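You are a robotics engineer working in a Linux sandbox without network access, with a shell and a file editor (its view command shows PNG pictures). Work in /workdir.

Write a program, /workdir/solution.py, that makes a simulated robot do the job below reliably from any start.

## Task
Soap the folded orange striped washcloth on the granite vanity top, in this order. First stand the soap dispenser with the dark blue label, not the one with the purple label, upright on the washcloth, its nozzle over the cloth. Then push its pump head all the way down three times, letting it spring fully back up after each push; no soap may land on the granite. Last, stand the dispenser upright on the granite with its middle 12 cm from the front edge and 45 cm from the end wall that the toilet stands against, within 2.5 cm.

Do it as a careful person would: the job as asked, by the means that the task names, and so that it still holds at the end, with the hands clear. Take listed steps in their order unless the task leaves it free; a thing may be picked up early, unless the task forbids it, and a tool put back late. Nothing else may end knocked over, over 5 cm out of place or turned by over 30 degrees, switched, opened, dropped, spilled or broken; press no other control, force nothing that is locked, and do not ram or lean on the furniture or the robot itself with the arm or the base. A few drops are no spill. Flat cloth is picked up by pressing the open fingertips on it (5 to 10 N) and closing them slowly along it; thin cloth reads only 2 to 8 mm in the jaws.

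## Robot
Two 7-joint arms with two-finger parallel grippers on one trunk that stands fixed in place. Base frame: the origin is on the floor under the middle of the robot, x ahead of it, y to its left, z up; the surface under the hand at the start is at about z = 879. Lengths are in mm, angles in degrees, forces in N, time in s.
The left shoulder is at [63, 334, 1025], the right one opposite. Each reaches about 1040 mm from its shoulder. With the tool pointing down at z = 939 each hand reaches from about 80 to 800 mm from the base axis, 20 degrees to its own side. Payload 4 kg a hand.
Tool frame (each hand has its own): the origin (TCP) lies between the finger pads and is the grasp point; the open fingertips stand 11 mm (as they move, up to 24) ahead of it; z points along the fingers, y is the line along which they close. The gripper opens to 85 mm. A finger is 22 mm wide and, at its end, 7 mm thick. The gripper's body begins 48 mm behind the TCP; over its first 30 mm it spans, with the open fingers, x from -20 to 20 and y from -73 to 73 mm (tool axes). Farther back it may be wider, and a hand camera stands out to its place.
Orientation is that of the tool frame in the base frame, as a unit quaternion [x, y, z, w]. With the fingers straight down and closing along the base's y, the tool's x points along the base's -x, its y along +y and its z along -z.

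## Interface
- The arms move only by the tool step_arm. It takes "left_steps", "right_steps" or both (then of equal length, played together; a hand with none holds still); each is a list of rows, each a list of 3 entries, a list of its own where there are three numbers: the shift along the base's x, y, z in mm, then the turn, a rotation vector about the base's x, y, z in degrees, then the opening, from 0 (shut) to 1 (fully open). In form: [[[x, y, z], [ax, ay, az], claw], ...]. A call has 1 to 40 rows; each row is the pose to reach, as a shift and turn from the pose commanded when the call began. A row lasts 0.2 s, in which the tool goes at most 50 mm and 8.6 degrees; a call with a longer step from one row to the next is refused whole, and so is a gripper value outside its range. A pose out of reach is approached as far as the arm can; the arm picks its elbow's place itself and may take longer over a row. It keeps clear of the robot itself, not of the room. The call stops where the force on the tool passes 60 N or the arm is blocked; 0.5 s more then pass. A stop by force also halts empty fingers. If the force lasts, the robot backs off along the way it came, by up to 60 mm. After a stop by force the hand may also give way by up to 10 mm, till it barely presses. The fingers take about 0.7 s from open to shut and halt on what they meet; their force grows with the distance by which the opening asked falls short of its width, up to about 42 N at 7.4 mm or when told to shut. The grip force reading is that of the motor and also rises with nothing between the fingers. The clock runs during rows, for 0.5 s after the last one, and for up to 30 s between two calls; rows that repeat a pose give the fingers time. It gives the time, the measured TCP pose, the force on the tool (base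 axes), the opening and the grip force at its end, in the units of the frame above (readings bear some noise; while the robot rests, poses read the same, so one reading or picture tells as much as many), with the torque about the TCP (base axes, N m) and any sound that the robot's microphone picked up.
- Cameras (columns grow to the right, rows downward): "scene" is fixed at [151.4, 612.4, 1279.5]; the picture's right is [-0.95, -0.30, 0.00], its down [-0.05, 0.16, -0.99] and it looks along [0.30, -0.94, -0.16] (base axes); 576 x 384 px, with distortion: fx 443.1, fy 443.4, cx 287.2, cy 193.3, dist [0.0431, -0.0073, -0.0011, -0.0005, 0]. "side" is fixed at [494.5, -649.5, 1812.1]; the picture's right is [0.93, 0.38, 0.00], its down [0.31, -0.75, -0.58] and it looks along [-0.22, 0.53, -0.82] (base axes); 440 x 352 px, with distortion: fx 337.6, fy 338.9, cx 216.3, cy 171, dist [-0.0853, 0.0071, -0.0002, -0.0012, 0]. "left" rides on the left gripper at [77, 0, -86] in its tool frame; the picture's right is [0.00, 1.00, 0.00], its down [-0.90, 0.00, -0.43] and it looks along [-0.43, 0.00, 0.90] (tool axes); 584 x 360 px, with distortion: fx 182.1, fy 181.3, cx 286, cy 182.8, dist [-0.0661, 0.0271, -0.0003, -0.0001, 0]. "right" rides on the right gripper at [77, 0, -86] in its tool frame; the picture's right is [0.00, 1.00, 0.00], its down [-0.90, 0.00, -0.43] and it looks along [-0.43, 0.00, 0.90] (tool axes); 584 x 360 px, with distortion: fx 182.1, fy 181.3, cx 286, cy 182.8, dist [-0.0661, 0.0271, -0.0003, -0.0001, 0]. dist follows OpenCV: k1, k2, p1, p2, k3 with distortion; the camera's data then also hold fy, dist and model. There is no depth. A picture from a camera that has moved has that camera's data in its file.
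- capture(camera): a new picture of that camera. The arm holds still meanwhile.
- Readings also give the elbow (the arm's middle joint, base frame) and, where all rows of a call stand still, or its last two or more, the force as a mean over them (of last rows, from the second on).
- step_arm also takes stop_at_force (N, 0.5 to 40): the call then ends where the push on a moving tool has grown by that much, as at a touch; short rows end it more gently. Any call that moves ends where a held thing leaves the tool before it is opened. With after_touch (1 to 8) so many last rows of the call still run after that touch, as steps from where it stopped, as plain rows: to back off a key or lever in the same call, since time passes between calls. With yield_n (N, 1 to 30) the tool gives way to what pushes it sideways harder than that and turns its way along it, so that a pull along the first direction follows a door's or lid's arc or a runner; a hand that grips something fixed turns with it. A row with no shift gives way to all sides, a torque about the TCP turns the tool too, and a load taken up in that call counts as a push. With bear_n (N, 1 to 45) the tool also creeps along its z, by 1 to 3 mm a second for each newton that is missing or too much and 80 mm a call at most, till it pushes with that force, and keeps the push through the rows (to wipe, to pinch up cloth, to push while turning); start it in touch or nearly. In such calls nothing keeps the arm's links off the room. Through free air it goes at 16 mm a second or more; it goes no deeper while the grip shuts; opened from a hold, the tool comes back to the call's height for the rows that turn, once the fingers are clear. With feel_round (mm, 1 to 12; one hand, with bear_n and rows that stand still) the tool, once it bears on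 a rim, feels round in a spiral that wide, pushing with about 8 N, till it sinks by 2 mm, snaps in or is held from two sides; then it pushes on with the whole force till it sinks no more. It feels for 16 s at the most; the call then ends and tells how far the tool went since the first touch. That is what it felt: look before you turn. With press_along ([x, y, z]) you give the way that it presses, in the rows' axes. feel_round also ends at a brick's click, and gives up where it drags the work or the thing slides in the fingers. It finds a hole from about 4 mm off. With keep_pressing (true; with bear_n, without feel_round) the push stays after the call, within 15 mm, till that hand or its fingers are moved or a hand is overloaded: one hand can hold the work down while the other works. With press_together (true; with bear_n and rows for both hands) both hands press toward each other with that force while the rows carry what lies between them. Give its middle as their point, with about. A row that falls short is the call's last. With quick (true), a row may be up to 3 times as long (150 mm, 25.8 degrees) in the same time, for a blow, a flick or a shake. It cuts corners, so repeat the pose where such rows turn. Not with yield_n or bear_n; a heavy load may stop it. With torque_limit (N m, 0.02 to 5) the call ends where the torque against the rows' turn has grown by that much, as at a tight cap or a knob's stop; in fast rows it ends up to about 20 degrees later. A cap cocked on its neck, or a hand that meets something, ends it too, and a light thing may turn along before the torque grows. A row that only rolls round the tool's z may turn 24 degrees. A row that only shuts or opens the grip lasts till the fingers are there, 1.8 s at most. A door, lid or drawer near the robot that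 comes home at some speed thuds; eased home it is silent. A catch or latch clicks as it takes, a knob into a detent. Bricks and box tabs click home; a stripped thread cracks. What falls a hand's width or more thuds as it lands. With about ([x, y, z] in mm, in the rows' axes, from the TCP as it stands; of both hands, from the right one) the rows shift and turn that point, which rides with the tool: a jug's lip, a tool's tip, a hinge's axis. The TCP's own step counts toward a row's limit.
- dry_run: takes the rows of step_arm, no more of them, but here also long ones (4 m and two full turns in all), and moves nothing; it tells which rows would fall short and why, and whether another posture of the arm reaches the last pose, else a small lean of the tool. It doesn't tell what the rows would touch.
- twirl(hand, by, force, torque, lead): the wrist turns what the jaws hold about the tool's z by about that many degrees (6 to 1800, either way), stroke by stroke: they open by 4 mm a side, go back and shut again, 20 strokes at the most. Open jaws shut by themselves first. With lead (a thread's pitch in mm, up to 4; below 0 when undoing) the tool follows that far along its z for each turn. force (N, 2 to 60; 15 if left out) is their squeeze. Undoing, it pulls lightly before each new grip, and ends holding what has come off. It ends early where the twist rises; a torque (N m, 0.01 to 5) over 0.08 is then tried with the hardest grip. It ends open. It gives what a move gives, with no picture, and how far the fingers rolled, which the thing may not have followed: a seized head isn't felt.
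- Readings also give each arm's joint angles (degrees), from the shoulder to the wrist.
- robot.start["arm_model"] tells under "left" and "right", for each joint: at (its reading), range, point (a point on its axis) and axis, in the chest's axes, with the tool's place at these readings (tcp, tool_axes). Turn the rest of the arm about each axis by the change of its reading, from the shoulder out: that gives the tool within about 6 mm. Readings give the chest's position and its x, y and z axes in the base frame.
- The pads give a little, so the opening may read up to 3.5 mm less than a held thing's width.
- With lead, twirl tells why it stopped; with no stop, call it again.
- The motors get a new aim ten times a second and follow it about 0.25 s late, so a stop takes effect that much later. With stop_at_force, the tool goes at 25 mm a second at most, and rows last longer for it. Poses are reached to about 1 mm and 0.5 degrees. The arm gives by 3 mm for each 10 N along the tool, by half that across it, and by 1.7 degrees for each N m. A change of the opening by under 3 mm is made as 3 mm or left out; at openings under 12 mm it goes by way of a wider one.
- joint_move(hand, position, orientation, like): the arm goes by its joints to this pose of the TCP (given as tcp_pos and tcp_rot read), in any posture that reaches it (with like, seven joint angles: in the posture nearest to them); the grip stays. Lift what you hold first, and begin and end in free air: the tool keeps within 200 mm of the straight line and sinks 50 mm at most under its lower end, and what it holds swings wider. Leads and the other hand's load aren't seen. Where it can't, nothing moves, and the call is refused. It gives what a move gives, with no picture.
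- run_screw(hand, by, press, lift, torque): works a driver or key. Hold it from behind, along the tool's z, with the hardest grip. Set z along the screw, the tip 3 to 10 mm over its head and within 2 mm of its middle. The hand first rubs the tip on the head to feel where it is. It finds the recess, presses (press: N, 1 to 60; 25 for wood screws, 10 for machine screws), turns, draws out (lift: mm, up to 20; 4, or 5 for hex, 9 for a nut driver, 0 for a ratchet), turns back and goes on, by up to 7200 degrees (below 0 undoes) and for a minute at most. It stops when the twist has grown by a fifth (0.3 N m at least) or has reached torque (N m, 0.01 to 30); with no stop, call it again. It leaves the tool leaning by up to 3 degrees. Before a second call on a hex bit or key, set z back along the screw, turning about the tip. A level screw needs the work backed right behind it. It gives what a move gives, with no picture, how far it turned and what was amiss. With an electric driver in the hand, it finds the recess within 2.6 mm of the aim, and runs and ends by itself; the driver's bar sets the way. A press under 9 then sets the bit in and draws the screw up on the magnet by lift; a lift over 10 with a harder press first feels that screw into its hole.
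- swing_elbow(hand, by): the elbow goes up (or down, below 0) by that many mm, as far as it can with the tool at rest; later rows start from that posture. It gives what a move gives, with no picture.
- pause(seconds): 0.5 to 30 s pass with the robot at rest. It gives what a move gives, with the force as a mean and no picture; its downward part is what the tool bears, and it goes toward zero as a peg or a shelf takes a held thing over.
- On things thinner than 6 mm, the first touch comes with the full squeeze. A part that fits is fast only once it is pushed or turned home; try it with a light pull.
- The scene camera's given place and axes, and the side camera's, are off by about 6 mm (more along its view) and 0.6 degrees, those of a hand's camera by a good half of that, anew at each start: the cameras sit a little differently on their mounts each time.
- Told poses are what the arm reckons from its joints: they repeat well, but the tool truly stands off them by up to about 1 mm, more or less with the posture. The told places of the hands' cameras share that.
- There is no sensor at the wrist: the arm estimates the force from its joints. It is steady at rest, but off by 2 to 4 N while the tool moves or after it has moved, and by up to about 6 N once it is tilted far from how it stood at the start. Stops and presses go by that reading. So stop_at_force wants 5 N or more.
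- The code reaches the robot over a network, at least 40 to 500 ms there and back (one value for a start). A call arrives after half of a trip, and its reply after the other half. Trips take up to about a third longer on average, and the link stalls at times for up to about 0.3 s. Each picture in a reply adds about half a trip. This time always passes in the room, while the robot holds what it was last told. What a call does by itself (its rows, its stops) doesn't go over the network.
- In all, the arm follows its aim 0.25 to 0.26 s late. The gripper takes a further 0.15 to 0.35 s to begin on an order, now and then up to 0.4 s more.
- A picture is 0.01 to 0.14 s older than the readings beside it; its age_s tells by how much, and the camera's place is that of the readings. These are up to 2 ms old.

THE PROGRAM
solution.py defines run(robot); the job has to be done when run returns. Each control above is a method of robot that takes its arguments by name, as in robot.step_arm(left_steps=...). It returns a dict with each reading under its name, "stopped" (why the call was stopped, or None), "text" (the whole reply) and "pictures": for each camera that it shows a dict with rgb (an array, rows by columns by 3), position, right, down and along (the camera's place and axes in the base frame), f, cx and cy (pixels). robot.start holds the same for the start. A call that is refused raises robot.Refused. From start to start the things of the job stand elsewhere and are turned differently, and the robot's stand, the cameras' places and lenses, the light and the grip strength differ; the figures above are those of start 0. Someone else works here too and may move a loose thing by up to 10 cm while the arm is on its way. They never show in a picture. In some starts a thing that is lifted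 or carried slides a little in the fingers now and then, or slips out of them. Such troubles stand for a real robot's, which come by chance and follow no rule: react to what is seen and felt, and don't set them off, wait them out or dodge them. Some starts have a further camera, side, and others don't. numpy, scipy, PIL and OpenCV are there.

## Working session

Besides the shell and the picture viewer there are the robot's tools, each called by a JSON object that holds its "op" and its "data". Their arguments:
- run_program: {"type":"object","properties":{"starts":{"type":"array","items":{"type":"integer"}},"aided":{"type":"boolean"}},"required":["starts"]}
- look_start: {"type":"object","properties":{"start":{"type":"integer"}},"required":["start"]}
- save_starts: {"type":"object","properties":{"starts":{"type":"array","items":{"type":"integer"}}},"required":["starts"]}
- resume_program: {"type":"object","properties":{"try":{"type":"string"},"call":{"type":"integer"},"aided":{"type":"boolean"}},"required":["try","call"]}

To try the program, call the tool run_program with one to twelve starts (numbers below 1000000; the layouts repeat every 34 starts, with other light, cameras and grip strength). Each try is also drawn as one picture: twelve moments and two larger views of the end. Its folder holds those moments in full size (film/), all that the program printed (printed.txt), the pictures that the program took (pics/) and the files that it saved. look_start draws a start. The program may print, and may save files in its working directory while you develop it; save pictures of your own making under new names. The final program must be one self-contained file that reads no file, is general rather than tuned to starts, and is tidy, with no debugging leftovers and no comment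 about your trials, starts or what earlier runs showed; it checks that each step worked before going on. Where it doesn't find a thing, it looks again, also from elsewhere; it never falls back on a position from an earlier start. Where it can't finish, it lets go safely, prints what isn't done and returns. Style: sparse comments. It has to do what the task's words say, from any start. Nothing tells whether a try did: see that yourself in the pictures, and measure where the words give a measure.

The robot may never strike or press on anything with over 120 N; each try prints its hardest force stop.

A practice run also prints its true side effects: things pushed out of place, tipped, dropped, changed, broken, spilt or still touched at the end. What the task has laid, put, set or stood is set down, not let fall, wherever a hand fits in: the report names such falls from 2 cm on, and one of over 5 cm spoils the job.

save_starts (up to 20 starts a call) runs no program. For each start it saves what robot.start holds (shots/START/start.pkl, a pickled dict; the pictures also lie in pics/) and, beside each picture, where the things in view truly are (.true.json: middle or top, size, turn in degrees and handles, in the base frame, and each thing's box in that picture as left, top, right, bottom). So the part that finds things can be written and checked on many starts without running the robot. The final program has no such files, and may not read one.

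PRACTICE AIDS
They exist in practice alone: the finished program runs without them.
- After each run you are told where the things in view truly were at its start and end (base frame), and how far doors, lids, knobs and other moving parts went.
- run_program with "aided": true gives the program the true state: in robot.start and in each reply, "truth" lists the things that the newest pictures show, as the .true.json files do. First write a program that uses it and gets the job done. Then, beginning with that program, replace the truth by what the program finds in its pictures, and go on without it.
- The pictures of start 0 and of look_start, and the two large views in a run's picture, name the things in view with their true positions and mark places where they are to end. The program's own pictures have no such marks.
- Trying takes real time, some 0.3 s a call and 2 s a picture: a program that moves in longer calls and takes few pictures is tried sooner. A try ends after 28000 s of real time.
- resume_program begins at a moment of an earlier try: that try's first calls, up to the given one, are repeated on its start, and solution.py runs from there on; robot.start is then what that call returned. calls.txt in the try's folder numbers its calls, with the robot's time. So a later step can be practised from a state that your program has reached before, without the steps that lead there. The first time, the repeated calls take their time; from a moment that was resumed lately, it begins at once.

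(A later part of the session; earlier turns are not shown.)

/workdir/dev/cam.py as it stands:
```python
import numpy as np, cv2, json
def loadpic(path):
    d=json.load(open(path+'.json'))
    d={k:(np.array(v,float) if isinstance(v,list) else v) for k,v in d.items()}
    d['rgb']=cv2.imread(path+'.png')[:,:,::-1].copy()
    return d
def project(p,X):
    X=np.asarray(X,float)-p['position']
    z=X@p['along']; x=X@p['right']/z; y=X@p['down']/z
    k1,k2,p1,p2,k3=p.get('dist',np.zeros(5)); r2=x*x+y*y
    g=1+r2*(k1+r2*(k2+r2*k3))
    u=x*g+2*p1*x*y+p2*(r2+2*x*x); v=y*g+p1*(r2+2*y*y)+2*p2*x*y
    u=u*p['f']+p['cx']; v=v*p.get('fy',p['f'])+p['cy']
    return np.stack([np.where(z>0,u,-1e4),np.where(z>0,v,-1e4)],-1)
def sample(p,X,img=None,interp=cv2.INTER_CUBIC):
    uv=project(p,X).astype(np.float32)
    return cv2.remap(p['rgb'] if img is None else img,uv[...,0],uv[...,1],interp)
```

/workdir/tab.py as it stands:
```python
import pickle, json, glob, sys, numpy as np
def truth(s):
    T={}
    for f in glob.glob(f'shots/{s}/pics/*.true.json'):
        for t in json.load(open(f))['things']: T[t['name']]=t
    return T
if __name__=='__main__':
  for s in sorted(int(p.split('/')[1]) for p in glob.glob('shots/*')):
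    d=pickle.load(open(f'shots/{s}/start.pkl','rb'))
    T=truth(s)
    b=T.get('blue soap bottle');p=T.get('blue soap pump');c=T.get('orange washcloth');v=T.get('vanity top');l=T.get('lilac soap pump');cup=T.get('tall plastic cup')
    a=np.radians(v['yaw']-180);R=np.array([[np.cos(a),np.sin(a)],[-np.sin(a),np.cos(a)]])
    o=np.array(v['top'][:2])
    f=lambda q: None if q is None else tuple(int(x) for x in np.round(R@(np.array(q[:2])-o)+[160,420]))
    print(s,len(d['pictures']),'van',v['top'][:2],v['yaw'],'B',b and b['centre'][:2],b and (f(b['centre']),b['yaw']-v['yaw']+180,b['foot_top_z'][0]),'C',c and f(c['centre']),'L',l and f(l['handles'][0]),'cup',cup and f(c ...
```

```bash
cd /workdir; cat > dev/expo.py <<'E'
import sys; sys.path[:0]=['.','dev']
import pickle,glob,numpy as np,cv2
from tab import truth
from cam import *
out=[]
for s in sorted(int(p.split('/')[1]) for p in glob.glob('shots/*')):
    d=pickle.load(open(f'shots/{s}/start.pkl','rb')); T=truth(s); V=T['vanity top']
    a=np.radians(V['yaw']-180); U=np.array([np.cos(a),np.sin(a),0]); W=np.array([-U[1],U[0],0]); O=np.array(V['top'])-160*U-420*W
    u,v=np.meshgrid(np.arange(10,100,2.),np.arange(850,1200,2.))
    X=O+u[...,None]*U+v[...,None]*W
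    r=[]
    for c in('left','right'):
        p=d['pictures'][c]; im=sample(p,X).reshape(-1,3)
        r.append(f"{int(np.median(im[:,1])):3d}/{(im.min(1)>=248).mean():.2f}")
    out.append(f"{s}:{r[0]} {r[1]}")
for i in range(0,len(out),5): print(' | '.join(out[i:i+5]))
ims=[]
for s in [71,105,139,173,207,241,275,309,343,377,411,445]:
    ims+=[cv2.resize(cv2.imread(f'shots/{s}/pics/000_{c}.png'),(292,180),interpolation=cv2.INTER_AREA) for c in('left','right','scene')]
cv2.imwrite('pics/a.png',np.vstack([np.hstack(ims[i:i+6]) for i in range(0,36,6)]))
E
python3 dev/expo.py
```

```text
0:176/0.00 165/0.00 | 1:175/0.00 197/0.00 | 2:254/0.68 167/0.00 | 3:214/0.00 229/0.01 | 4:197/0.00 209/0.00
5:190/0.00 177/0.00 | 6:183/0.00 188/0.00 | 7:180/0.00 216/0.00 | 8:208/0.07 175/0.00 | 9:219/0.02 179/0.00
10:171/0.00 162/0.00 | 11:199/0.00 203/0.00 | 12:170/0.00 184/0.00 | 13:190/0.00 203/0.00 | 14:186/0.00 163/0.00
15:216/0.03 198/0.00 | 16:213/0.02 201/0.00 | 17:225/0.07 210/0.00 | 18:168/0.00 166/0.00 | 19:218/0.05 213/0.00
20:180/0.00 196/0.00 | 21:225/0.08 186/0.00 | 22:167/0.00 180/0.00 | 23:181/0.00 170/0.00 | 24:207/0.02 185/0.00
25:213/0.03 208/0.00 | 26:195/0.00 213/0.00 | 27:182/0.00 170/0.00 | 28:192/0.00 175/0.00 | 29:211/0.00 226/0.01
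30:170/0.00 165/0.00 | 31:191/0.00 179/0.00 | 32:225/0.05 171/0.00 | 33:208/0.00 203/0.00 | 71:203/0.00 186/0.00
105:198/0.00 203/0.00 | 139:194/0.00 192/0.00 | 173:204/0.00 199/0.00 | 207:202/0.00 189/0.00 | 241:207/0.00 199/0.00
275:186/0.00 171/0.00 | 309:254/0.54 192/0.00 | 343:240/0.16 177/0.00 | 377:205/0.00 193/0.00 | 411:226/0.14 152/0.00
445:210/0.00 236/0.13 | 479:219/0.08 198/0.00 | 513:211/0.00 185/0.00 | 547:215/0.00 243/0.25 | 581:174/0.00 169/0.00
615:218/0.00 181/0.00 | 649:196/0.00 195/0.00 | 683:192/0.00 212/0.00 | 717:184/0.00 188/0.00
```

View /workdir/pics/a.png

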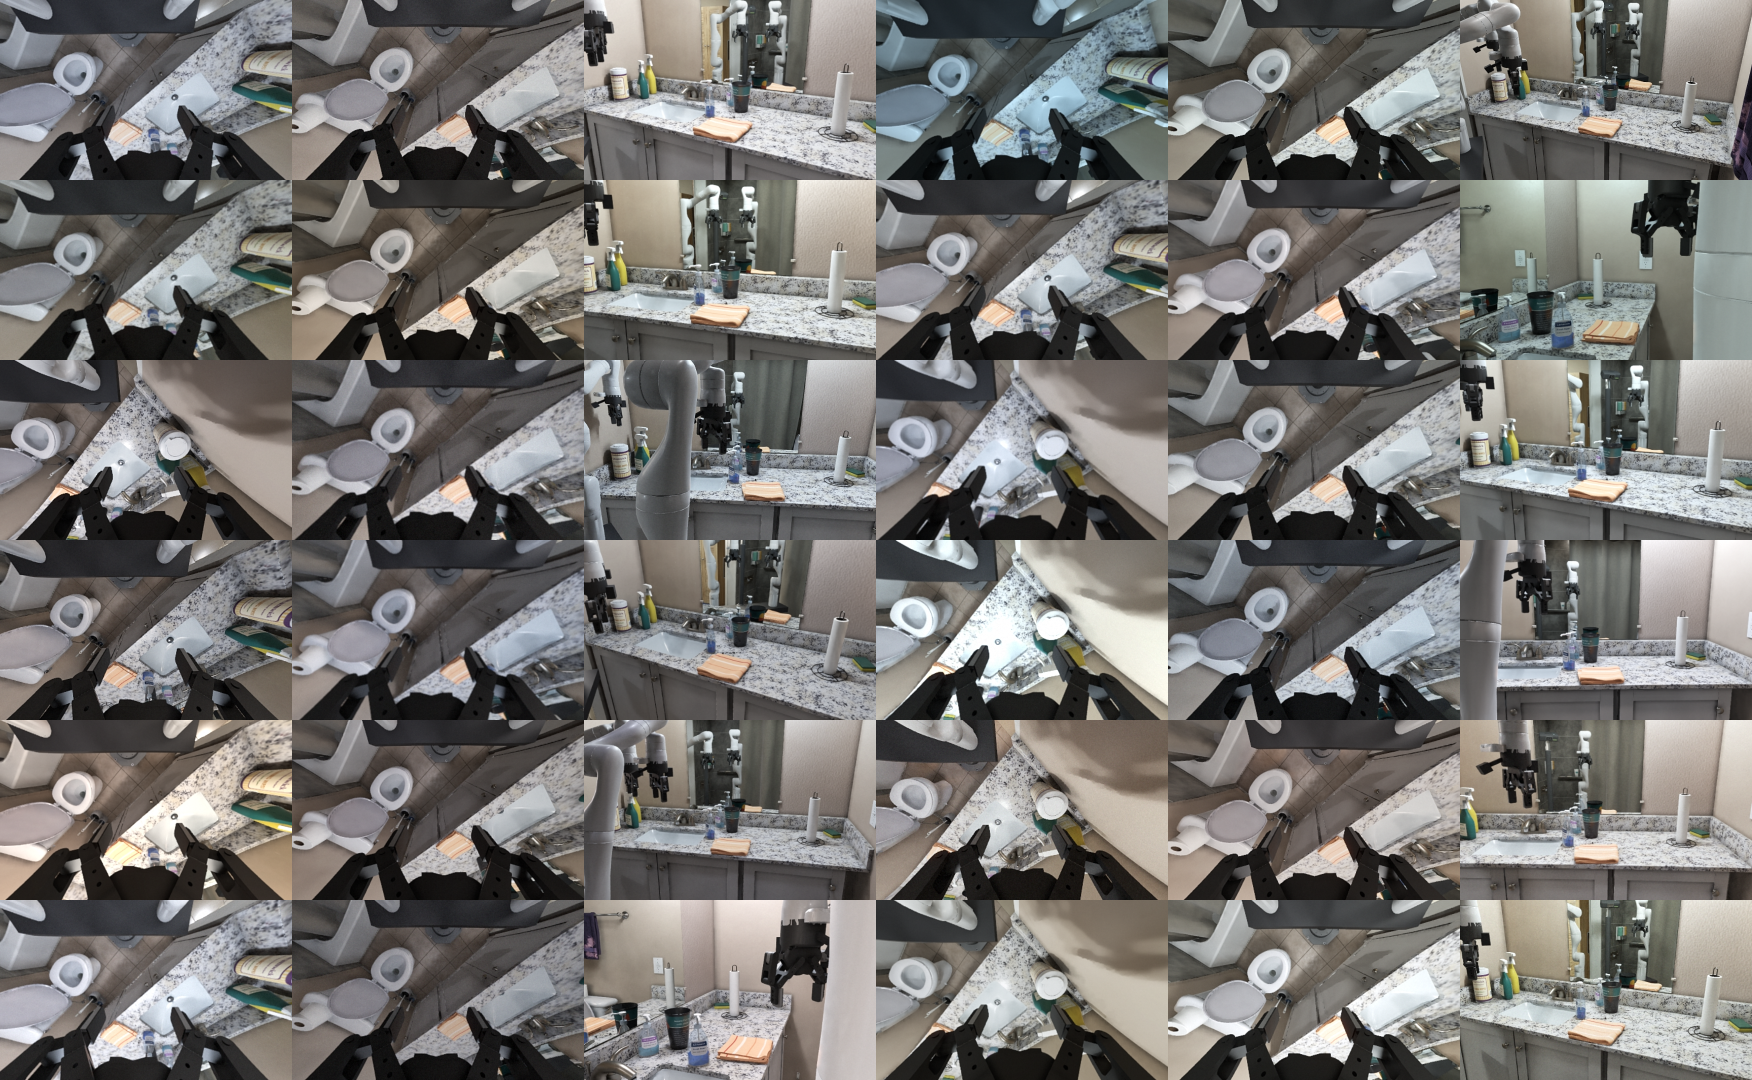

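```bash
cd /workdir; mkdir -p src; cat > src/p0_head.py <<'E'
"""Soap the washcloth: stand the blue dispenser on it, pump three times, stand it at its place.

Lengths are in mm, angles in degrees, forces in N. A heading is an angle about the base's z.
"""
import itertools
from dataclasses import dataclass

import cv2
import numpy as np
from scipy import ndimage, optimize, spatial
from scipy.spatial.transform import Rotation

UP = np.array([0.0, 0.0, 1.0])
HANDS = ("left", "right")
TOP_GUESS = 879.0


class Trouble(Exception):
    """A step could not be done or did not check out."""


def heading(angle):
    a = np.radians(angle)
    return np.stack([np.cos(a), np.sin(a), np.zeros_like(a)], -1)


def bearing(vector):
    return np.degrees(np.arctan2(vector[1], vector[0]))


def wrap(angle):
    return (angle + 180) % 360 - 180


def tool_axes(azimuth, tilt):
    """Fingers leaning by tilt towards azimuth, closing level, the camera on the upper side."""
    along = heading(azimuth) * np.sin(np.radians(tilt)) - UP * np.cos(np.radians(tilt))
    closing = heading(azimuth - 90)
    return np.column_stack([np.cross(closing, along), closing, along])


def gripper_boxes(opening):
    """The gripper as boxes (low corner, high corner) in its tool frame."""
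    gap = opening / 2
    ahead = 13 * (1 - (opening / 85) ** 2)
    boxes = [((-38, -45, -310), (38, 45, -90)), ((-20, -45, -90), (20, 45, -48))]
    finger = [((-11, gap, ahead - 27), (11, gap + 9, ahead + 11)),
              ((-18, gap, -60), (18, gap + 31, ahead - 25)),
              ((-18, 30, -95), (18, 63 + gap / 4, -50))]
    for low, high in finger:
        boxes += [(low, high), ((low[0], -high[1], low[2]), (high[0], -low[1], high[2]))]
    return np.array(boxes, float)


def grid(origin, across, along, first, second):
    return origin + np.asarray(first)[:, None, None] * across + np.asarray(second)[None, :, None] * along

E
cat > src/p1_view.py <<'E'

class View:
    """One picture of a hand camera, with the camera's place and what the gripper hides."""

    def __init__(self, picture, hand, tcp, axes, opening):
        self.hand = hand
        self.rgb = np.asarray(picture["rgb"], np.float32)
        self.grey = self.rgb.mean(2)
        self.focal = np.array([picture["f"], picture.get("fy", picture["f"])])
        self.centre = np.array([picture["cx"], picture["cy"]])
        self.dist = np.array(picture.get("dist", np.zeros(5)), float)
        self.told = np.array(picture["position"], float), np.array([picture[k] for k in ("right", "down", "along")])
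        self.position, self.axes = self.told
        hidden = np.zeros(self.grey.shape, np.uint8)
        for box in gripper_boxes(opening)[1:]:
            corners = np.array(list(itertools.product(*box.T))) @ axes.T + tcp
            local = (corners - self.position) @ self.axes.T
            pixels = local[:, :2] / np.maximum(local[:, 2:], 5) * self.focal + self.centre
            cv2.fillConvexPoly(hidden, cv2.convexHull(pixels.astype(np.int32)), 1)
        self.open = 1 - cv2.dilate(hidden, np.ones((19, 19), np.uint8)).astype(np.float32)

    def mounted(self, error):
        """The camera's place and axes, given its mount's error (shift, then turn, in its own axes)."""
        position, axes = self.told
        return position + error[:3] @ axes, Rotation.from_rotvec(error[3:], degrees=True).as_matrix() @ axes

    def project(self, points):
        local = (np.asarray(points, float) - self.position) @ self.axes.T
        depth = np.maximum(local[..., 2], 1e-3)
        x, y = np.clip(local[..., 0] / depth, -3, 3), np.clip(local[..., 1] / depth, -3, 3)
        k1, k2, p1, p2, k3 = self.dist
        r2 = x * x + y * y
        radial = np.where(r2 < 4.5, 1 + r2 * (k1 + r2 * (k2 + r2 * k3)), 3)
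        bent = np.stack([x * radial + 2 * p1 * x * y + p2 * (r2 + 2 * x * x),
                         y * radial + 2 * p2 * x * y + p1 * (r2 + 2 * y * y)], -1)
        return (bent * self.focal + self.centre).astype(np.float32)

    def sample(self, points, *images):
        """What the images hold where a 2-D array of points appears; zero outside the picture."""
        pixels = self.project(points)
        return [cv2.remap(image, pixels, None, cv2.INTER_LINEAR) for image in images]


def blur(image, sigma):
    return cv2.GaussianBlur(image, (0, 0), sigma)


def speckle(view, points, step):
    """The granite's pattern as the view shows it on a grid of points, and where it shows any."""
    grey, shown = view.sample(points, view.grey, view.open)
    shown = (shown > 0.99).astype(np.float32)
    fine, coarse = (blur(grey * shown, s / step) / (blur(shown, s / step) + 1e-3) for s in (2.5, 9))
    return (fine - coarse) / (coarse + 20) * shown, shown


def agreement(first, second, sigma):
    """Local correlation of two patterns; blank areas count as none."""
    return blur(first * second, sigma) / np.sqrt((blur(first ** 2, sigma) + 5e-5) * (blur(second ** 2, sigma) + 5e-5))


def match_patches(first, second, size=32, reach=9):
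    """Rows, columns and shifts of the patches of one pattern that are found again in the other."""
    (a, a_shown), (b, b_shown) = first, second
    whole = cv2.erode(a_shown * b_shown, np.ones((size + 8, size + 8), np.uint8))
    half, found = size // 2, []
    margin = half + reach
    for i, j in itertools.product(range(margin, a.shape[0] - margin, 24), range(margin, a.shape[1] - margin, 24)):
        patch = a[i - half:i + half, j - half:j + half]
        if not whole[i, j] or np.median(abs(patch)) < 0.002:
            continue
        score = cv2.matchTemplate(b[i - margin:i + margin, j - margin:j + margin], patch, cv2.TM_CCOEFF_NORMED)
        k, m = np.unravel_index(score.argmax(), score.shape)
        if score[k, m] < 0.65 or not (0 < k < 2 * reach and 0 < m < 2 * reach):
            continue
        lines = np.array([score[k - 1:k + 2, m], score[k, m - 1:m + 2]])
        bend = 2 * lines[:, 1] - lines[:, 0] - lines[:, 2]
        if bend.min() > 0.02:
            found.append([i, j, *(np.array([k, m]) - reach + (lines[:, 2] - lines[:, 0]) / (2 * bend))])
    return np.reshape(found, (-1, 4))


def calibrate(views, top):
    """The mount errors of both cameras and the top's height that make the views agree on the granite."""
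    step, origin = 2.5, np.array([100.0, -900.0, top])
    plane = grid(origin, heading(0), heading(90), np.arange(0, 1300, step), np.arange(0, 1700, step))
    patterns = [speckle(view, plane, step) for view in views]
    pairs = []
    for i, j in itertools.combinations(range(len(views)), 2):
        found = match_patches(patterns[i], patterns[j])
        rays = []
        for view, cells in ((views[i], found[:, :2]), (views[j], found[:, :2] + found[:, 2:])):
            rays.append((origin + np.pad(cells * step, ((0, 0), (0, 1))) - view.position) @ view.axes.T)
        pairs.append((i, j, *rays))
    if sum(len(pair[2]) for pair in pairs) < 20:
        return None

    def misfit(x):
        poses = [view.mounted(x[:6] if view.hand == "left" else x[6:12]) for view in views]

        def land(k, rays):
            position, axes = poses[k]
            world = rays @ axes
            return position[:2] + world[:, :2] * (x[12] - position[2]) / world[:, 2:]

        gaps = np.concatenate([land(i, a) - land(j, b) for i, j, a, b in pairs])
        gaps /= (1 + (gaps ** 2).sum(1, keepdims=True) / 2) ** 0.45
        return np.concatenate([gaps.ravel() / 3, x[:12] / np.tile([3, 3, 3, 0.4, 0.4, 0.4], 2), [(x[12] - top) / 10]])

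    x = optimize.least_squares(misfit, np.append(np.zeros(12), top)).x
    calibrate.debug = misfit(x), sum(len(pair[2]) for pair in pairs)
    return {"left": x[:6], "right": x[6:12]}, x[12]

E
cat > dev/lib.py <<'E'
import glob,pickle,time,sys
for f in sorted(glob.glob('/workdir/src/p*.py')): exec(compile(open(f).read(),f,'exec'))
def load(path):
    d=pickle.load(open(path,'rb'))
    d['V']=[View(v,v['hand'],np.array(v['tcp']),Rotation.from_quat(v['rot']).as_matrix(),v['opening']) for v in d['views']]
    return d
def sheet(ims,n,name='a'):
    ims=[np.clip(i,0,255).astype(np.uint8) for i in ims]
    ims=[np.dstack([i]*3) if i.ndim==2 else i for i in ims]
    while len(ims)%n: ims.append(ims[0]*0)
    cv2.imwrite(f'/workdir/pics/{name}.png',np.vstack([np.hstack(ims[i:i+n]) for i in range(0,len(ims),n)])[:,:,::-1])
np.set_printoptions(precision=2,suppress=True,linewidth=170)
E
cat > dev/t1.py <<'E'
exec(open('/workdir/dev/lib.py').read())
ims=[]
for s in (36,37,41,42):
    d=load(f'runs/010_start{s}/views.pkl'); V=d['V']
    for n in (4,7,10):
        t=time.time(); r=calibrate(V[:n],879)
        if r is None: print(s,n,None); continue
        m,N=calibrate.debug
        print(s,n,r[0]['left'],r[0]['right'],round(r[1],1),N,'med',np.median(abs(m[:-13]))*3,round(time.time()-t,1))
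    ims+=[v.rgb*(0.6+0.4*v.open[...,None])+(1-v.open[...,None])*[40,0,0] for v in (V[2],V[7])][:2 if s<40 else 1]
sheet(ims,3)
E
python3 dev/t1.py
```

```text
36 4 [ 2.89  2.17 -2.44  0.26 -0.14  0.2 ] [ 2.22 -0.82  2.61  0.08 -0.05 -0.26] 877.5 193 med 0.3072020238159888 0.3
36 7 [ 2.23  3.41 -4.36  0.17 -0.18  0.17] [ 2.4   0.43 -0.35 -0.01 -0.02 -0.32] 879.6 725 med 0.3643910212579098 0.7
36 10 [ 2.7   3.29 -5.13  0.19 -0.15  0.16] [ 2.08  0.14 -0.72  0.05 -0.04 -0.36] 880.4 1247 med 0.4025722810519914 1.5
37 4 [-2.59  1.13  0.19 -0.04  0.24 -0.26] [-0.17  1.82  0.4   0.3   0.07  0.08] 879.9 125 med 0.55970245175004 0.3
37 7 [-3.28  1.68 -0.8  -0.09  0.17 -0.34] [ 0.08  1.46 -0.71  0.37  0.09  0.07] 881.0 245 med 0.6445378504459259 0.5
37 10 [-3.12  1.9  -0.27 -0.17  0.17 -0.44] [0.95 2.71 0.27 0.25 0.16 0.04] 881.3 896 med 0.5946841113128781 1.2
41 4 [-0.01 -3.21 -2.33 -0.35 -0.07 -0.03] [ 0.45  0.47  1.92  0.03 -0.2   0.37] 880.1 248 med 0.42709179716625734 0.3
41 7 [ 0.39 -3.1  -3.56 -0.35 -0.02 -0.06] [ 0.78  3.07 -1.38 -0.19 -0.16  0.19] 880.6 776 med 0.52830049784845 0.8
41 10 [ 0.84 -2.68 -4.56 -0.38  0.   -0.07] [ 0.05  2.29 -2.12 -0.08 -0.23  0.2 ] 881.7 1404 med 0.6036970129398052 1.5
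42 4 [ 2.12  1.34 -0.77 -0.2   0.19  0.2 ] [ 2.91  1.29  1.06  0.38 -0.23  0.09] 876.8 194 med 0.347106853672013 0.2
42 7 [ 2.04  2.56 -3.1  -0.27  0.19  0.21] [ 2.77  1.82 -2.3   0.39 -0.25  0.19] 879.3 678 med 0.33613028881420715 0.7
42 10 [ 2.32  3.06 -5.25 -0.29  0.2   0.22] [ 2.7   2.41 -4.28  0.37 -0.27  0.18] 881.4 1297 med 0.3693556489627994 1.4
```

View /workdir/pics/a.png

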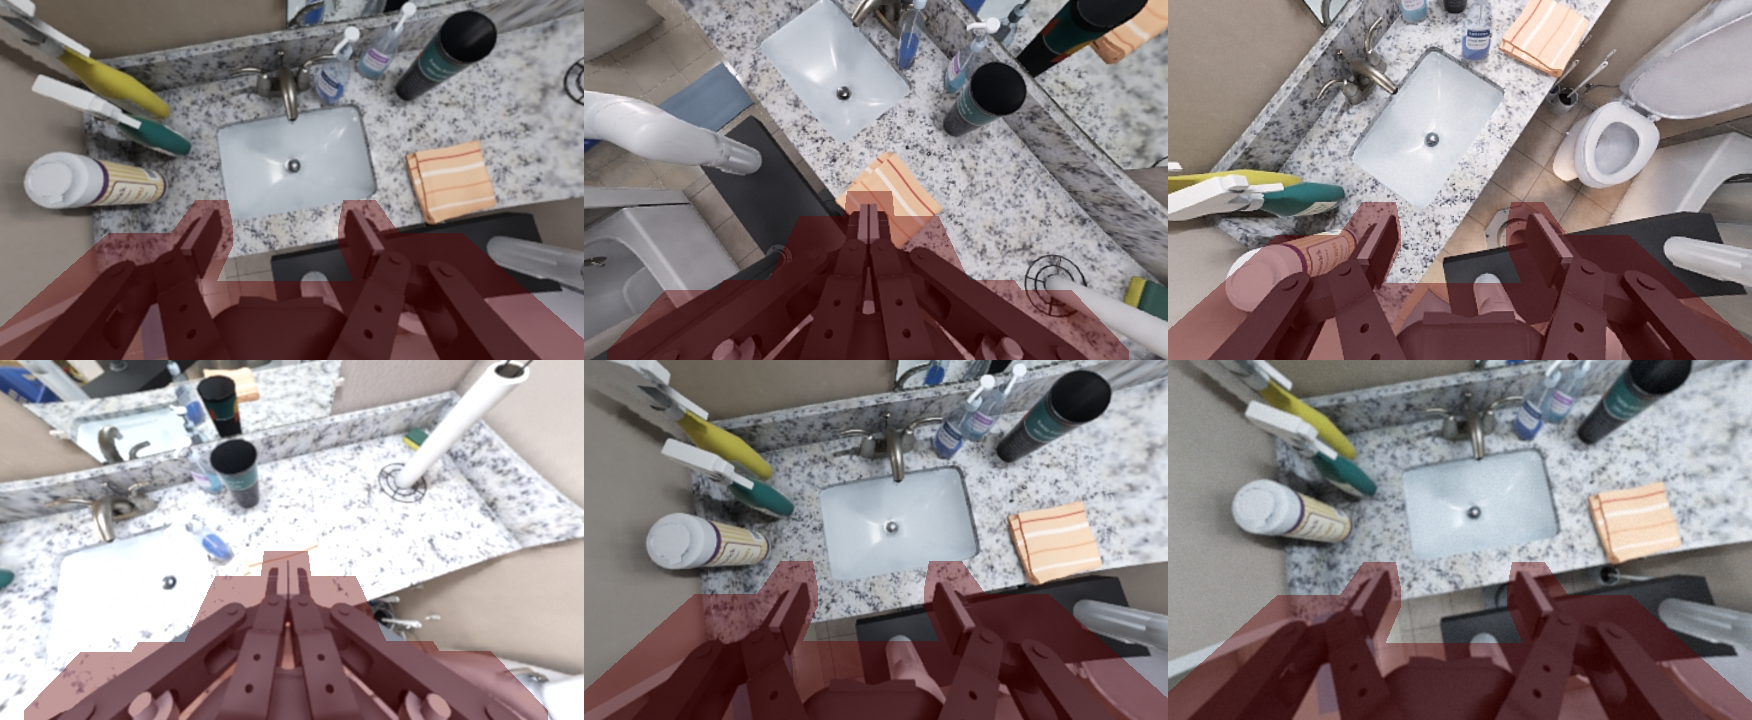

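```bash
cd /workdir; cat > dev/t2.py <<'E'
exec(open('/workdir/dev/lib.py').read())
ims=[]
for s in (36,37):
    d=load(f'runs/010_start{s}/views.pkl'); V=d['V']
    for n in (4,10):
        err,top=calibrate(V[:n],879)
        for v in V: v.position,v.axes=v.mounted(err[v.hand])
        step=2.5; O=d['O'].copy(); O[2]=top
        P=grid(O,d['U'],d['W'],np.arange(-150,700,step),np.arange(-150,1400,step))
        pats=[speckle(v,P,step) for v in V[:n]]
        G=np.zeros(P.shape[:2])
        for a,b in itertools.combinations(pats,2): G=np.maximum(G,agreement(a[0],b[0],3.5))
        ims.append(G*255)
        cols=np.array([np.where(p[1][...,None]>0,v.sample(P,v.rgb)[0],np.nan) for v,p in zip(V,pats)])
        ims.append(np.nan_to_num(np.nanmedian(cols,0)))
        for v in V: v.position,v.axes=v.told
sheet(ims,2)
E
python3 dev/t2.py 2>/dev/null
```

```text
(no output)
```

View /workdir/pics/a.png

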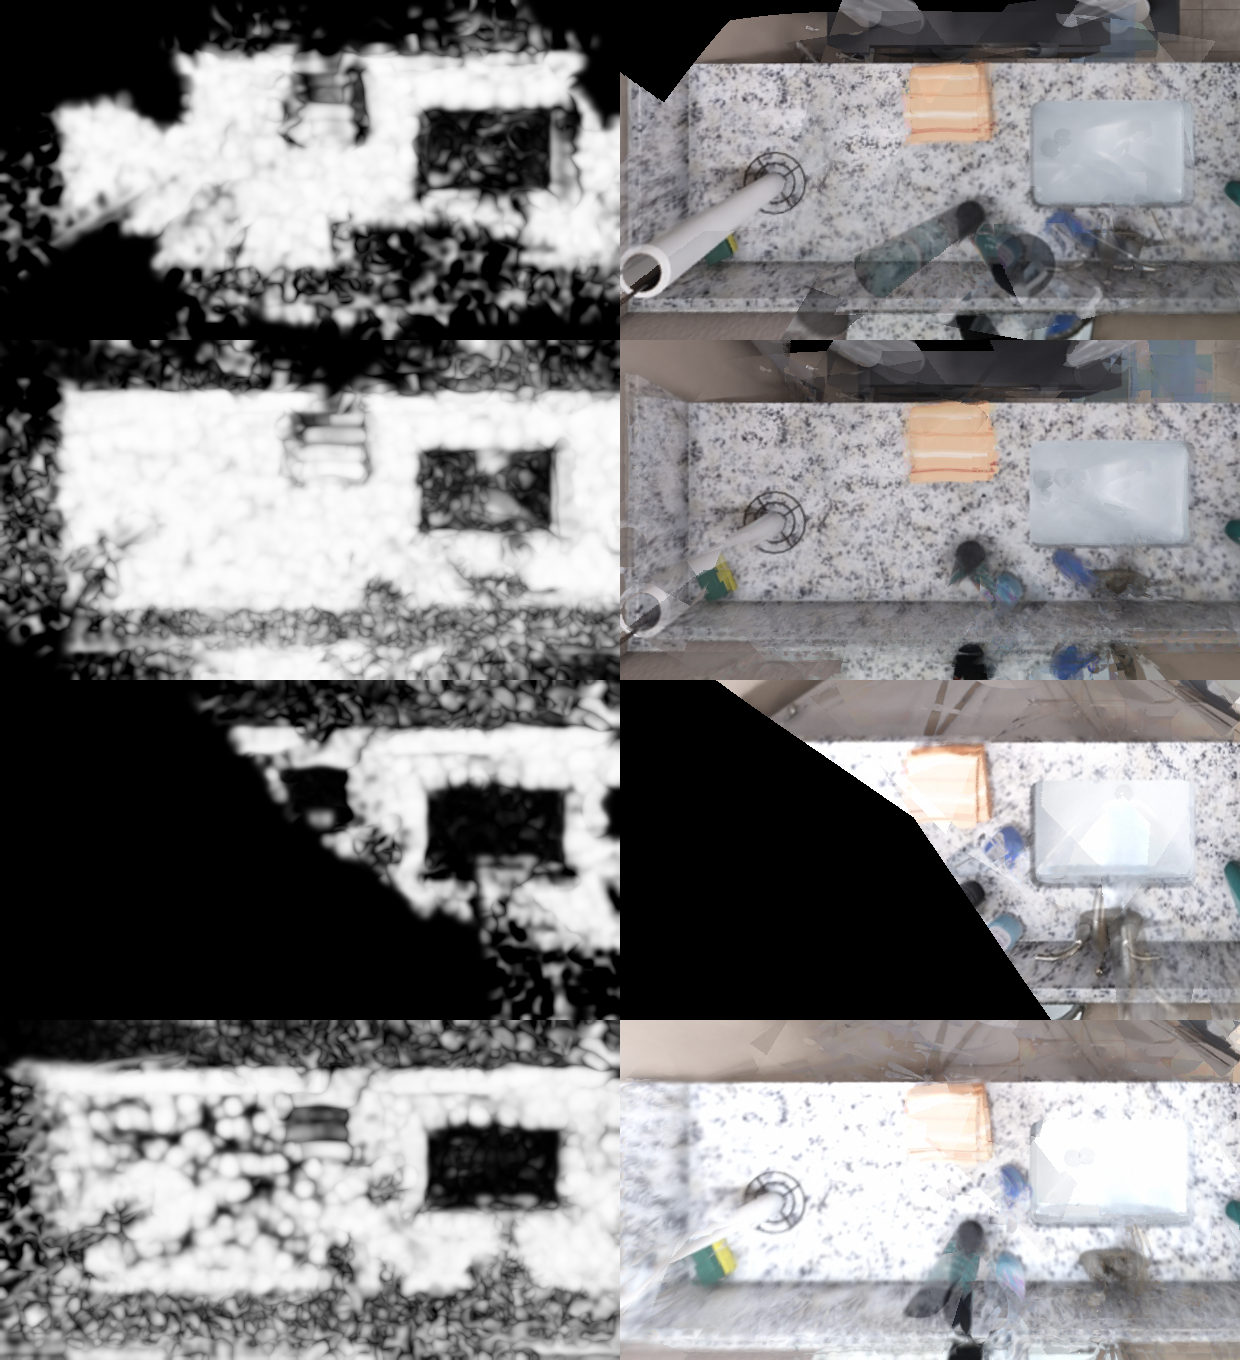

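```bash
cd /workdir; cat > dev/t3.py <<'E'
exec(open('/workdir/dev/lib.py').read())
sys.path.insert(0,'.')
from tab import truth
def start(s):
    d=pickle.load(open(f'shots/{s}/start.pkl','rb')); T=truth(s); V=T['vanity top']
    U=heading(V['yaw']-180.); W=heading(V['yaw']-90.); O=np.array(V['top'])-160*U-420*W
    return dict(V=[View(d['pictures'][h],h,np.array(d[h+'_tcp_pos']),Rotation.from_quat(d[h+'_tcp_rot']).as_matrix(),85) for h in HANDS],truth=T,O=O,U=U,W=W)
S={k:[] for k in('blue','teal','cloth','granite','sink')}
crops=[]
for s in sorted(int(p.split('/')[1]) for p in glob.glob('shots/*')):
    d=start(s); O,U,W=d['O'],d['U'],d['W']
    for v in d['V']:
        g,sh=v.sample(grid(O,U,W,np.arange(10,100,3.),np.arange(800,1250,3.)),v.rgb,v.open); g=g[sh>.99]
        if len(g)<50: continue
        g=g[g.max(1)<250]; white=g.mean(0); 
        n=v.rgb/white*white.mean()
        n=np.where(v.rgb.min(2,keepdims=True)>245,v.rgb,n).astype(np.float32)
        B=np.array(d['truth']['blue soap bottle']['centre']); B[2]=879
        for k,c,r in(('blue',B+[0,0,22],8),('teal',O+460*U+824*W+[0,0,22],8),('cloth',O+105*U+677*W+[0,0,18],60),('granite',O+50*U+1000*W,40),('sink',O+250*U+1100*W,60)):
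            a=np.linspace(-r,r,9); x,sh=v.sample(grid(c,U,W,a,a),n,v.open)
            if sh.min()>.99:
                x=x.reshape(-1,3); t=x.sum(1)+30
                S[k].append([np.median((x[:,2]-x[:,0])/t),np.median((2*x[:,1]-x[:,0]-x[:,2])/t),np.median(x.mean(1))/white.mean(),s])
for k,a in S.items():
    a=np.array(a); print(k,len(a)); print(np.round(np.percentile(a[:,:3],[0,5,25,50,75,95,100],axis=0).T,3).tolist())
E
python3 dev/t3.py; python3 - <<'E'
exec(open('/workdir/dev/lib.py').read())
ims=[]
for s in (36,37,41,42):
    d=load(f'/workdir/runs/010_start{s}/views.pkl'); B=np.array(d['truth']['blue soap bottle']['centre'])
    for v in d['V']:
        c=v.project(B+[0,0,20])
        ims.append(cv2.resize(cv2.getRectSubPix(v.rgb,(80,80),(float(np.clip(c[0],0,583)),float(np.clip(c[1],0,359)))),(176,176),interpolation=cv2.INTER_CUBIC))
sheet(ims,10)
E
```

```text
blue 38
[[0.006, 0.028, 0.065, 0.097, 0.151, 0.209, 0.216], [-0.087, -0.067, -0.055, -0.039, -0.024, -0.014, -0.007], [0.496, 0.525, 0.597, 0.657, 0.736, 0.831, 0.907]]
teal 22
[[0.005, 0.007, 0.011, 0.015, 0.019, 0.023, 0.026], [-0.039, -0.032, -0.022, -0.016, -0.011, -0.008, -0.006], [0.818, 0.835, 0.87, 0.894, 0.925, 1.029, 1.101]]
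cloth 55
[[-0.109, -0.106, -0.099, -0.087, -0.075, -0.06, -0.001], [-0.004, -0.003, -0.002, 0.0, 0.002, 0.019, 0.036], [1.063, 1.089, 1.106, 1.131, 1.164, 1.222, 1.274]]
granite 108
[[-0.003, -0.001, -0.0, 0.0, 0.001, 0.002, 0.003], [-0.001, -0.001, -0.001, -0.0, 0.0, 0.001, 0.004], [0.95, 0.969, 1.01, 1.032, 1.049, 1.083, 1.168]]
sink 59
[[0.0, 0.014, 0.018, 0.019, 0.022, 0.026, 0.028], [0.0, 0.004, 0.005, 0.006, 0.007, 0.008, 0.008], [0.975, 0.989, 1.027, 1.131, 1.163, 1.218, 1.295]]
```

View /workdir/pics/a.png

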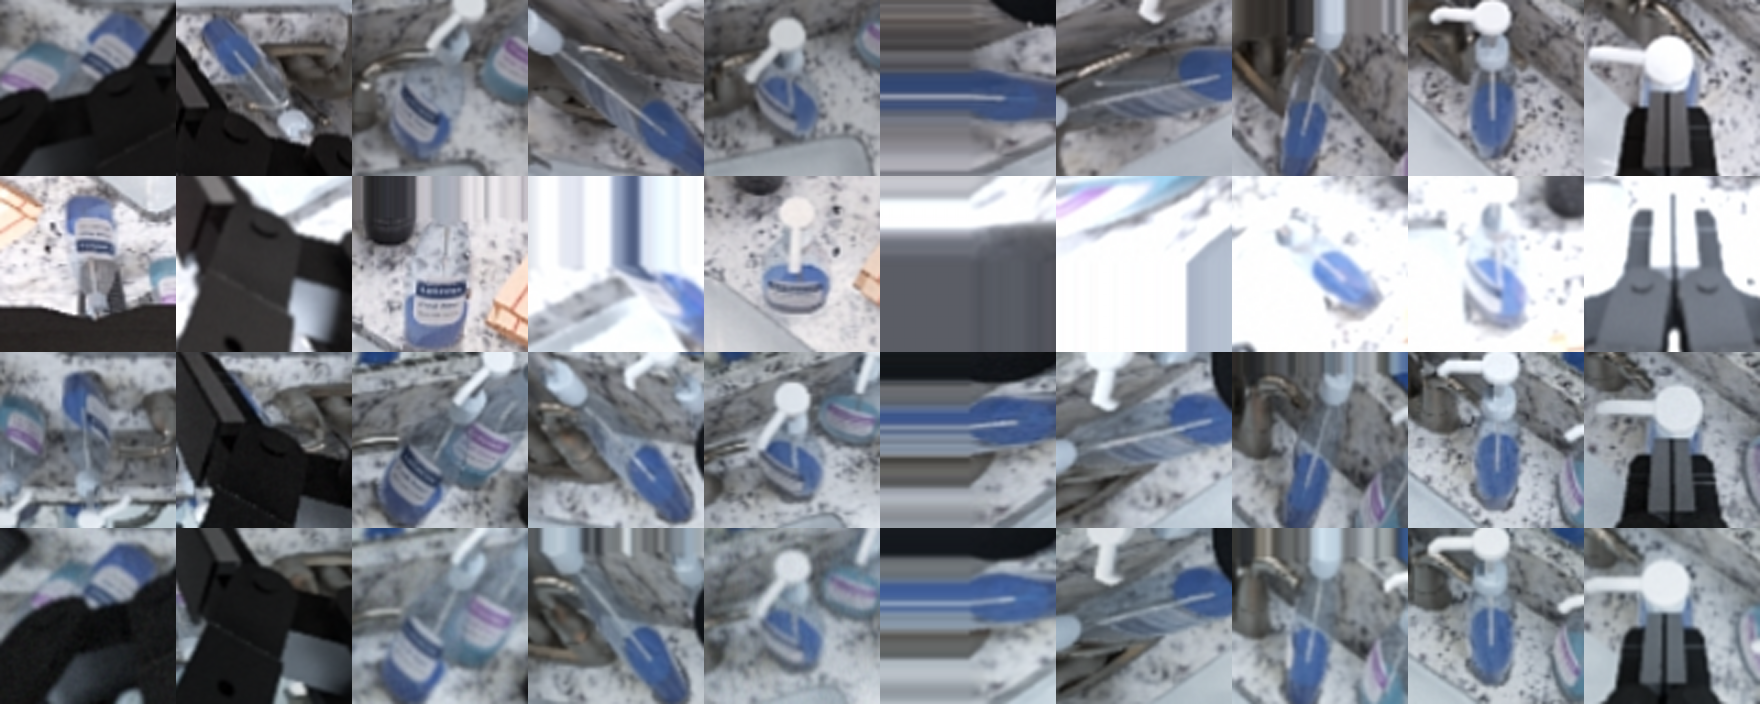

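```bash
cd /workdir; python3 - <<'E'
s=open('src/p1_view.py').read()
s=s.replace('''    def mounted(self, error):''','''    def correct(self, error, granite):
        """Apply the mount's error, and rate each pixel's colour against the granite's."""
        self.position, self.axes = self.mounted(error)
        red, green, blue = np.moveaxis(self.rgb / granite.astype(np.float32), 2, 0)
        total = red + green + blue + 0.15
        self.lit = self.open * (self.rgb.min(2) < 246)
        self.pale = np.minimum(np.minimum(red, green), blue)
        self.blue = np.clip(((blue - np.maximum(red, green)) / total - 0.04) / 0.08, 0, 1) * self.lit
        warm = (red - blue - abs(2 * green - red - blue) / 2) / total
        self.orange = np.clip((warm - 0.02) / 0.025, 0, 1) * (red > 0.7) * self.lit

    def mounted(self, error):''')
s=s.replace('''    step, origin = 2.5, np.array([100.0, -900.0, top])
    plane = grid(origin, heading(0), heading(90), np.arange(0, 1300, step), np.arange(0, 1700, step))
''','''    step = 2.5
    plane = work_plane(top, step)
    origin = plane[0, 0]
''')
s=s.replace('''def calibrate(views, top):''','''def work_plane(height, step):
    return grid(UP * height, heading(0), heading(90), np.arange(100, 1400, step), np.arange(-900, 800, step))


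def calibrate(views, top):''')
s=s.replace('''gaps.ravel() / 3,''','''gaps.ravel() * 5 / np.sqrt(len(gaps)),''').replace("(x[12] - top) / 10","(x[12] - top) / 5")
s+='''
def granite_seen(views, points, step):
    """For each view, how well its pattern at these points is borne out by a view from another place."""
    patterns = [speckle(view, points, step)[0] for view in views]
    seen = np.zeros((len(views), *points.shape[:2]), np.float32)
    for i, j in itertools.combinations(range(len(views)), 2):
        if np.linalg.norm(views[i].position - views[j].position) > 100:
            seen[[i, j]] = np.maximum(seen[[i, j]], agreement(patterns[i], patterns[j], 8 / step))
    return seen


def granite_colour(views, top):
    """The granite's mean colour as each hand's camera shows it."""
    plane = work_plane(top, 4)
    pixels = {hand: [np.empty((0, 3))] for hand in HANDS}
    for view, seen in zip(views, granite_seen(views, plane, 4)):
        rgb, = view.sample(plane, view.rgb)
        pixels[view.hand].append(rgb[(ndimage.minimum_filter(seen, 7) > 0.5) & (rgb.max(2) < 250)])
    pixels = {hand: np.concatenate(found) for hand, found in pixels.items()}
    return {hand: found.mean(0) if len(found) > 200 else np.full(3, 190.0) for hand, found in pixels.items()}

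'''
open('src/p1_view.py','w').write(s)
E
cat > src/p2_counter.py <<'E'

@dataclass
class Counter:
    """The vanity top: a point of its front edge, the heading from there to the mirror, and its depth."""
    origin: np.ndarray
    angle: float
    depth: float = 0.0

    @property
    def inward(self):
        return heading(self.angle)

    @property
    def leftward(self):
        return heading(self.angle + 90)

    def point(self, inward, leftward, height=0):
        return self.origin + inward * self.inward + leftward * self.leftward + height * UP

    def measure(self, points):
        return (points - self.origin) @ np.column_stack([self.inward, self.leftward, UP])

    def plane(self, height, step):
        return grid(self.point(0, 0, height), self.inward, self.leftward,
                    np.arange(-40, self.depth, step), np.arange(-1000, 1000, step))


def guess_front(views, top):
    """The longest straight step from dark to light that has granite behind it."""
    step = 4
    plane = work_plane(top, step)
    slope, count = 0, 0
    for view in views:
        grey, shown = view.sample(plane, view.grey, view.open)
        shown = ndimage.minimum_filter(shown, 9) > 0.99
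        slope = slope + np.clip(np.gradient(blur(np.log(grey + 20), 1.5)), -0.08, 0.08) * shown
        count = count + shown
    slope = np.moveaxis(slope / np.maximum(count, 2), 0, -1)
    granite = blur((granite_seen(views, plane, step).max(0) > 0.7).astype(np.float32), 3)
    cells = np.argwhere(np.linalg.norm(slope, axis=2) > 0.02)
    slope, points = slope[tuple(cells.T)], plane[tuple(cells.T)]
    best = (0, 0, 0)
    for angle in np.arange(-75, 75.5, 0.5):
        normal = heading(angle)
        behind = ndimage.map_coordinates(granite, (cells + normal[:2] * 45 / step).T, order=0)
        votes = np.bincount(((points @ normal + 1000) / step).astype(int), slope @ normal[:2] * behind)
        votes = ndimage.uniform_filter1d(votes, 3)
        best = max(best, (votes.max(), angle, (votes.argmax() + 0.5) * step - 1000))
    guess_front.debug = best
    return Counter(heading(best[1]) * best[2] + UP * top, best[1]) if best[0] > 2 else None


def refine_front(views, counter):
    """Fit the front edge in the views from above it; from farther out the slab's face shows too."""
    across, along = np.arange(-35.0, 36), np.arange(-1200.0, 1200, 4)
    strip = grid(counter.origin, counter.inward, counter.leftward, across, along)
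    found = []
    for view in views:
        grey, shown = view.sample(strip, view.grey, view.open)
        rise = np.gradient(blur(np.log(grey + 20).reshape(len(across), -1, 10).mean(2), (0.1, 2)[0] + 0 * 1), axis=0)
        rise = ndimage.gaussian_filter1d(rise, 2, axis=0)
        inward, leftward, height = counter.measure(view.position)
        for k in np.flatnonzero((shown.reshape(len(across), -1, 10).min((0, 2)) > 0.99) & (rise.max(0) > 0.02)):
            place = along[10 * k + 5]
            doubt = 1 + np.hypot(place - leftward, height) / 300 + max(0, -inward) / 25
            found.append([place, across[rise[:, k].argmax()], doubt])
    if len(found) < 10:
        return None
    place, offset, doubt = np.transpose(found)
    line = optimize.least_squares(lambda x: (x[0] + x[1] * place / 1000 - offset) / doubt,
                                  [np.median(offset), 0], loss="cauchy").x
    return Counter(counter.point(line[0], 0), counter.angle - np.degrees(line[1] / 1000), counter.depth)


def find_splash(views, start, outward, along, length, distances):
    """How far out from start an upright granite strip stands: where its pattern agrees between the views."""
    scores = []
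    for distance in distances:
        face = grid(start + distance * outward, UP, along, np.arange(10, 90, 3), np.arange(0, length, 3))
        patterns = [np.tanh(speckle(view, face, 3)[0] / 0.04) for view in views
                    if (face[0, 0] - view.position) @ outward > 100]
        scores.append((np.sum(patterns, 0) ** 2 - np.sum(np.square(patterns), 0)).mean() if patterns else 0)
    peaks = np.array(scores) - ndimage.median_filter(scores, 21, mode="nearest")
    best = peaks.argmax()
    rival = peaks[abs(distances - distances[best]) > 40].max()
    find_splash.debug = np.array([peaks[best], rival])
    return distances[best] if peaks[best] > max(0.02, 2.5 * rival) else None

E
cat > src/p3_things.py <<'E'

CLOTH_SIDE, CLOTH_HEIGHT = 185, 18
SOAP_HEIGHT, LABEL_HEIGHT, COLLAR_HEIGHT, HEAD_HEIGHT = 22, 85, 155, 200
BODY_LONG, BODY_SHORT, HEAD_RADIUS, NOZZLE_REACH = 40, 25, 14, 48


def pooled(views, points, name, validity):
    """The mean of a colour rating at these points over the views that show them, and their number."""
    total, count = 0, 0
    for view in views:
        value, shown = view.sample(points, getattr(view, name), getattr(view, validity))
        total, count = total + value * shown, count + shown
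    return total / np.maximum(count, 1e-3), count


def turned(angle, reach, step):
    """Coordinates along and across a heading, on a square of cells centred on zero."""
    first, second = np.mgrid[-reach:reach + step:step, -reach:reach + step:step].astype(np.float32)
    c, s = np.cos(np.radians(angle), dtype=np.float32), np.sin(np.radians(angle), dtype=np.float32)
    return first * c + second * s, second * c - first * s


def find_cloth(views, counter):
    """The middle of the cloth's upper face: the square that best fits what looks orange on the top."""
    step = 4
    plane = counter.plane(CLOTH_HEIGHT, step)
    orange, count = pooled(views, plane, "orange", "lit")
    evidence = ((np.minimum(orange, 0.6) / 0.3 - 1) * np.minimum(count, 1)).astype(np.float32)
    evidence[counter.measure(plane)[..., 0] < 0] = 0
    evidence = ndimage.grey_closing(evidence, 5)
    best = (0, None)
    for angle in range(0, 90, 5):
        edge = np.maximum(*np.abs(turned(angle, 160, step))) - CLOTH_SIDE / 2
        kernel = np.tanh(-edge / 6) * (edge < 25) / (edge < 0).sum()
        score = cv2.filter2D(evidence, -1, kernel.astype(np.float32), borderType=cv2.BORDER_CONSTANT)
        if score.max() > best[0]:
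            best = (score.max(), plane[np.unravel_index(score.argmax(), score.shape)])
    find_cloth.debug = best[0]
    return best[1] if best[0] > 0.75 else None


@dataclass
class Bottle:
    """The blue dispenser: the middle of its foot and of its head's top, and its nozzle's heading."""
    foot: np.ndarray
    head: np.ndarray
    nozzle: float

    @property
    def lean(self):
        axis = self.head - self.foot
        return np.degrees(np.arctan2(np.linalg.norm(axis[:2]), axis[2]))

    def at(self, height):
        return self.foot + (self.head - self.foot) * height / HEAD_HEIGHT


def find_soap(views, counter, height):
    """Where on the top the dark blue soap shows in the most views; the other dispenser's is teal."""
    plane = counter.plane(height + SOAP_HEIGHT, 4)
    blue, count = pooled(views, plane, "blue", "open")
    score = blur(blue * count / (count + 0.3), 4) * (counter.measure(plane)[..., 0] > 15)
    find_soap.debug = score.max()
    return plane[np.unravel_index(score.argmax(), score.shape)] - UP * SOAP_HEIGHT if score.max() > 0.2 else None

E
cat > dev/t4.py <<'E'
exec(open('/workdir/dev/lib.py').read())
for s in (36,37,41,42):
    d=load(f'runs/010_start{s}/views.pkl'); O,U,W=d['O'],d['U'],d['W']
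    for n in (4,10):
        V=d['V'][:n]; t=time.time()
        for v in V: v.position,v.axes=v.told
        err,top=calibrate(V,879)
        for v in V: v.position,v.axes=v.mounted(err[v.hand])
        col=granite_colour(V,top)
        for v in V: v.correct(err[v.hand],col[v.hand])
        c=guess_front(V,top); a0=c.angle
        c=refine_front(V,c)
        T=Counter(O,bearing(U))
        back=find_splash(V,c.point(0,-700),c.inward,c.leftward,1400,np.arange(300,750,4.)); bd=find_splash.debug
        c.depth=back or 500
        cl=find_cloth(V,c); B=find_soap(V,c,0)
        v0=c.measure(cl)[1]
        end=find_splash(V,c.point(20,v0),-c.leftward,c.inward,c.depth-40,np.arange(200,1100,4.))
        print(s,n,round(top,1),col['right'].astype(int),'front',round(guess_front.debug[0],1),a0,round(c.angle-T.angle,2),c.measure(T.point(0,450))[0].round(1),'back',back,bd,'end',end and T.measure(c.point(120,v0-end))[1].round(1),find_splash.debug,
          'cloth',T.measure(cl)[:2].round(),round(find_cloth.debug,2),'B',(B-d['truth']['blue soap bottle']['centre'])[:2].round(),round(find_soap.debug,2),round(time.time()-t,1))
E
python3 dev/t4.py
```

```text
36 4 877.7 [170 166 170] front 13.8 0.0 0.1 -6.5 back None [0.45 0.21] end 22.2 [0.43 0.08] cloth [110. 666.] 1.03 B [-9. -1.] 0.5 1.5
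36 10 878.5 [164 161 164] front 23.1 0.0 -0.03 -5.3 back 496.0 [7.34 0.59] end 21.9 [2.45 0.36] cloth [109. 666.] 1.03 B [-1.  2.] 0.62 4.0
37 4 879.8 [187 182 183] front 18.1 44.5 0.07 -5.8 back None [0.12 0.05] end None [0. 0.] cloth [105. 696.] 0.99 B [-11. -13.] 0.48 1.3
37 10 881.5 [196 197 203] front 25.6 45.0 0.02 -4.6 back 496.0 [2.22 0.48] end 24.0 [0.5  0.17] cloth [105. 664.] 1.02 B [ -3. -10.] 0.37 3.6
41 4 879.9 [180 183 188] front 17.5 -0.5 -0.05 -5.3 back None [0.44 0.2 ] end None [0.31 0.15] cloth [105. 678.] 1.08 B [-12.  -5.] 0.49 1.3
41 10 879.1 [167 171 175] front 25.2 0.0 -0.2 -4.3 back 496.0 [6.21 0.82] end 23.6 [2.44 0.44] cloth [105. 680.] 1.08 B [-0. -0.] 0.57 3.8
42 4 877.1 [164 168 172] front 15.6 0.0 -0.04 -4.7 back None [0.26 0.2 ] end 23.9 [0.37 0.13] cloth [109. 664.] 1.03 B [-9.  5.] 0.52 1.3
42 10 878.7 [164 169 172] front 23.6 0.0 -0.03 -4.6 back 496.0 [5.26 0.47] end 23.9 [2.8  0.41] cloth [109. 668.] 1.03 B [-1.  5.] 0.58 3.7
```

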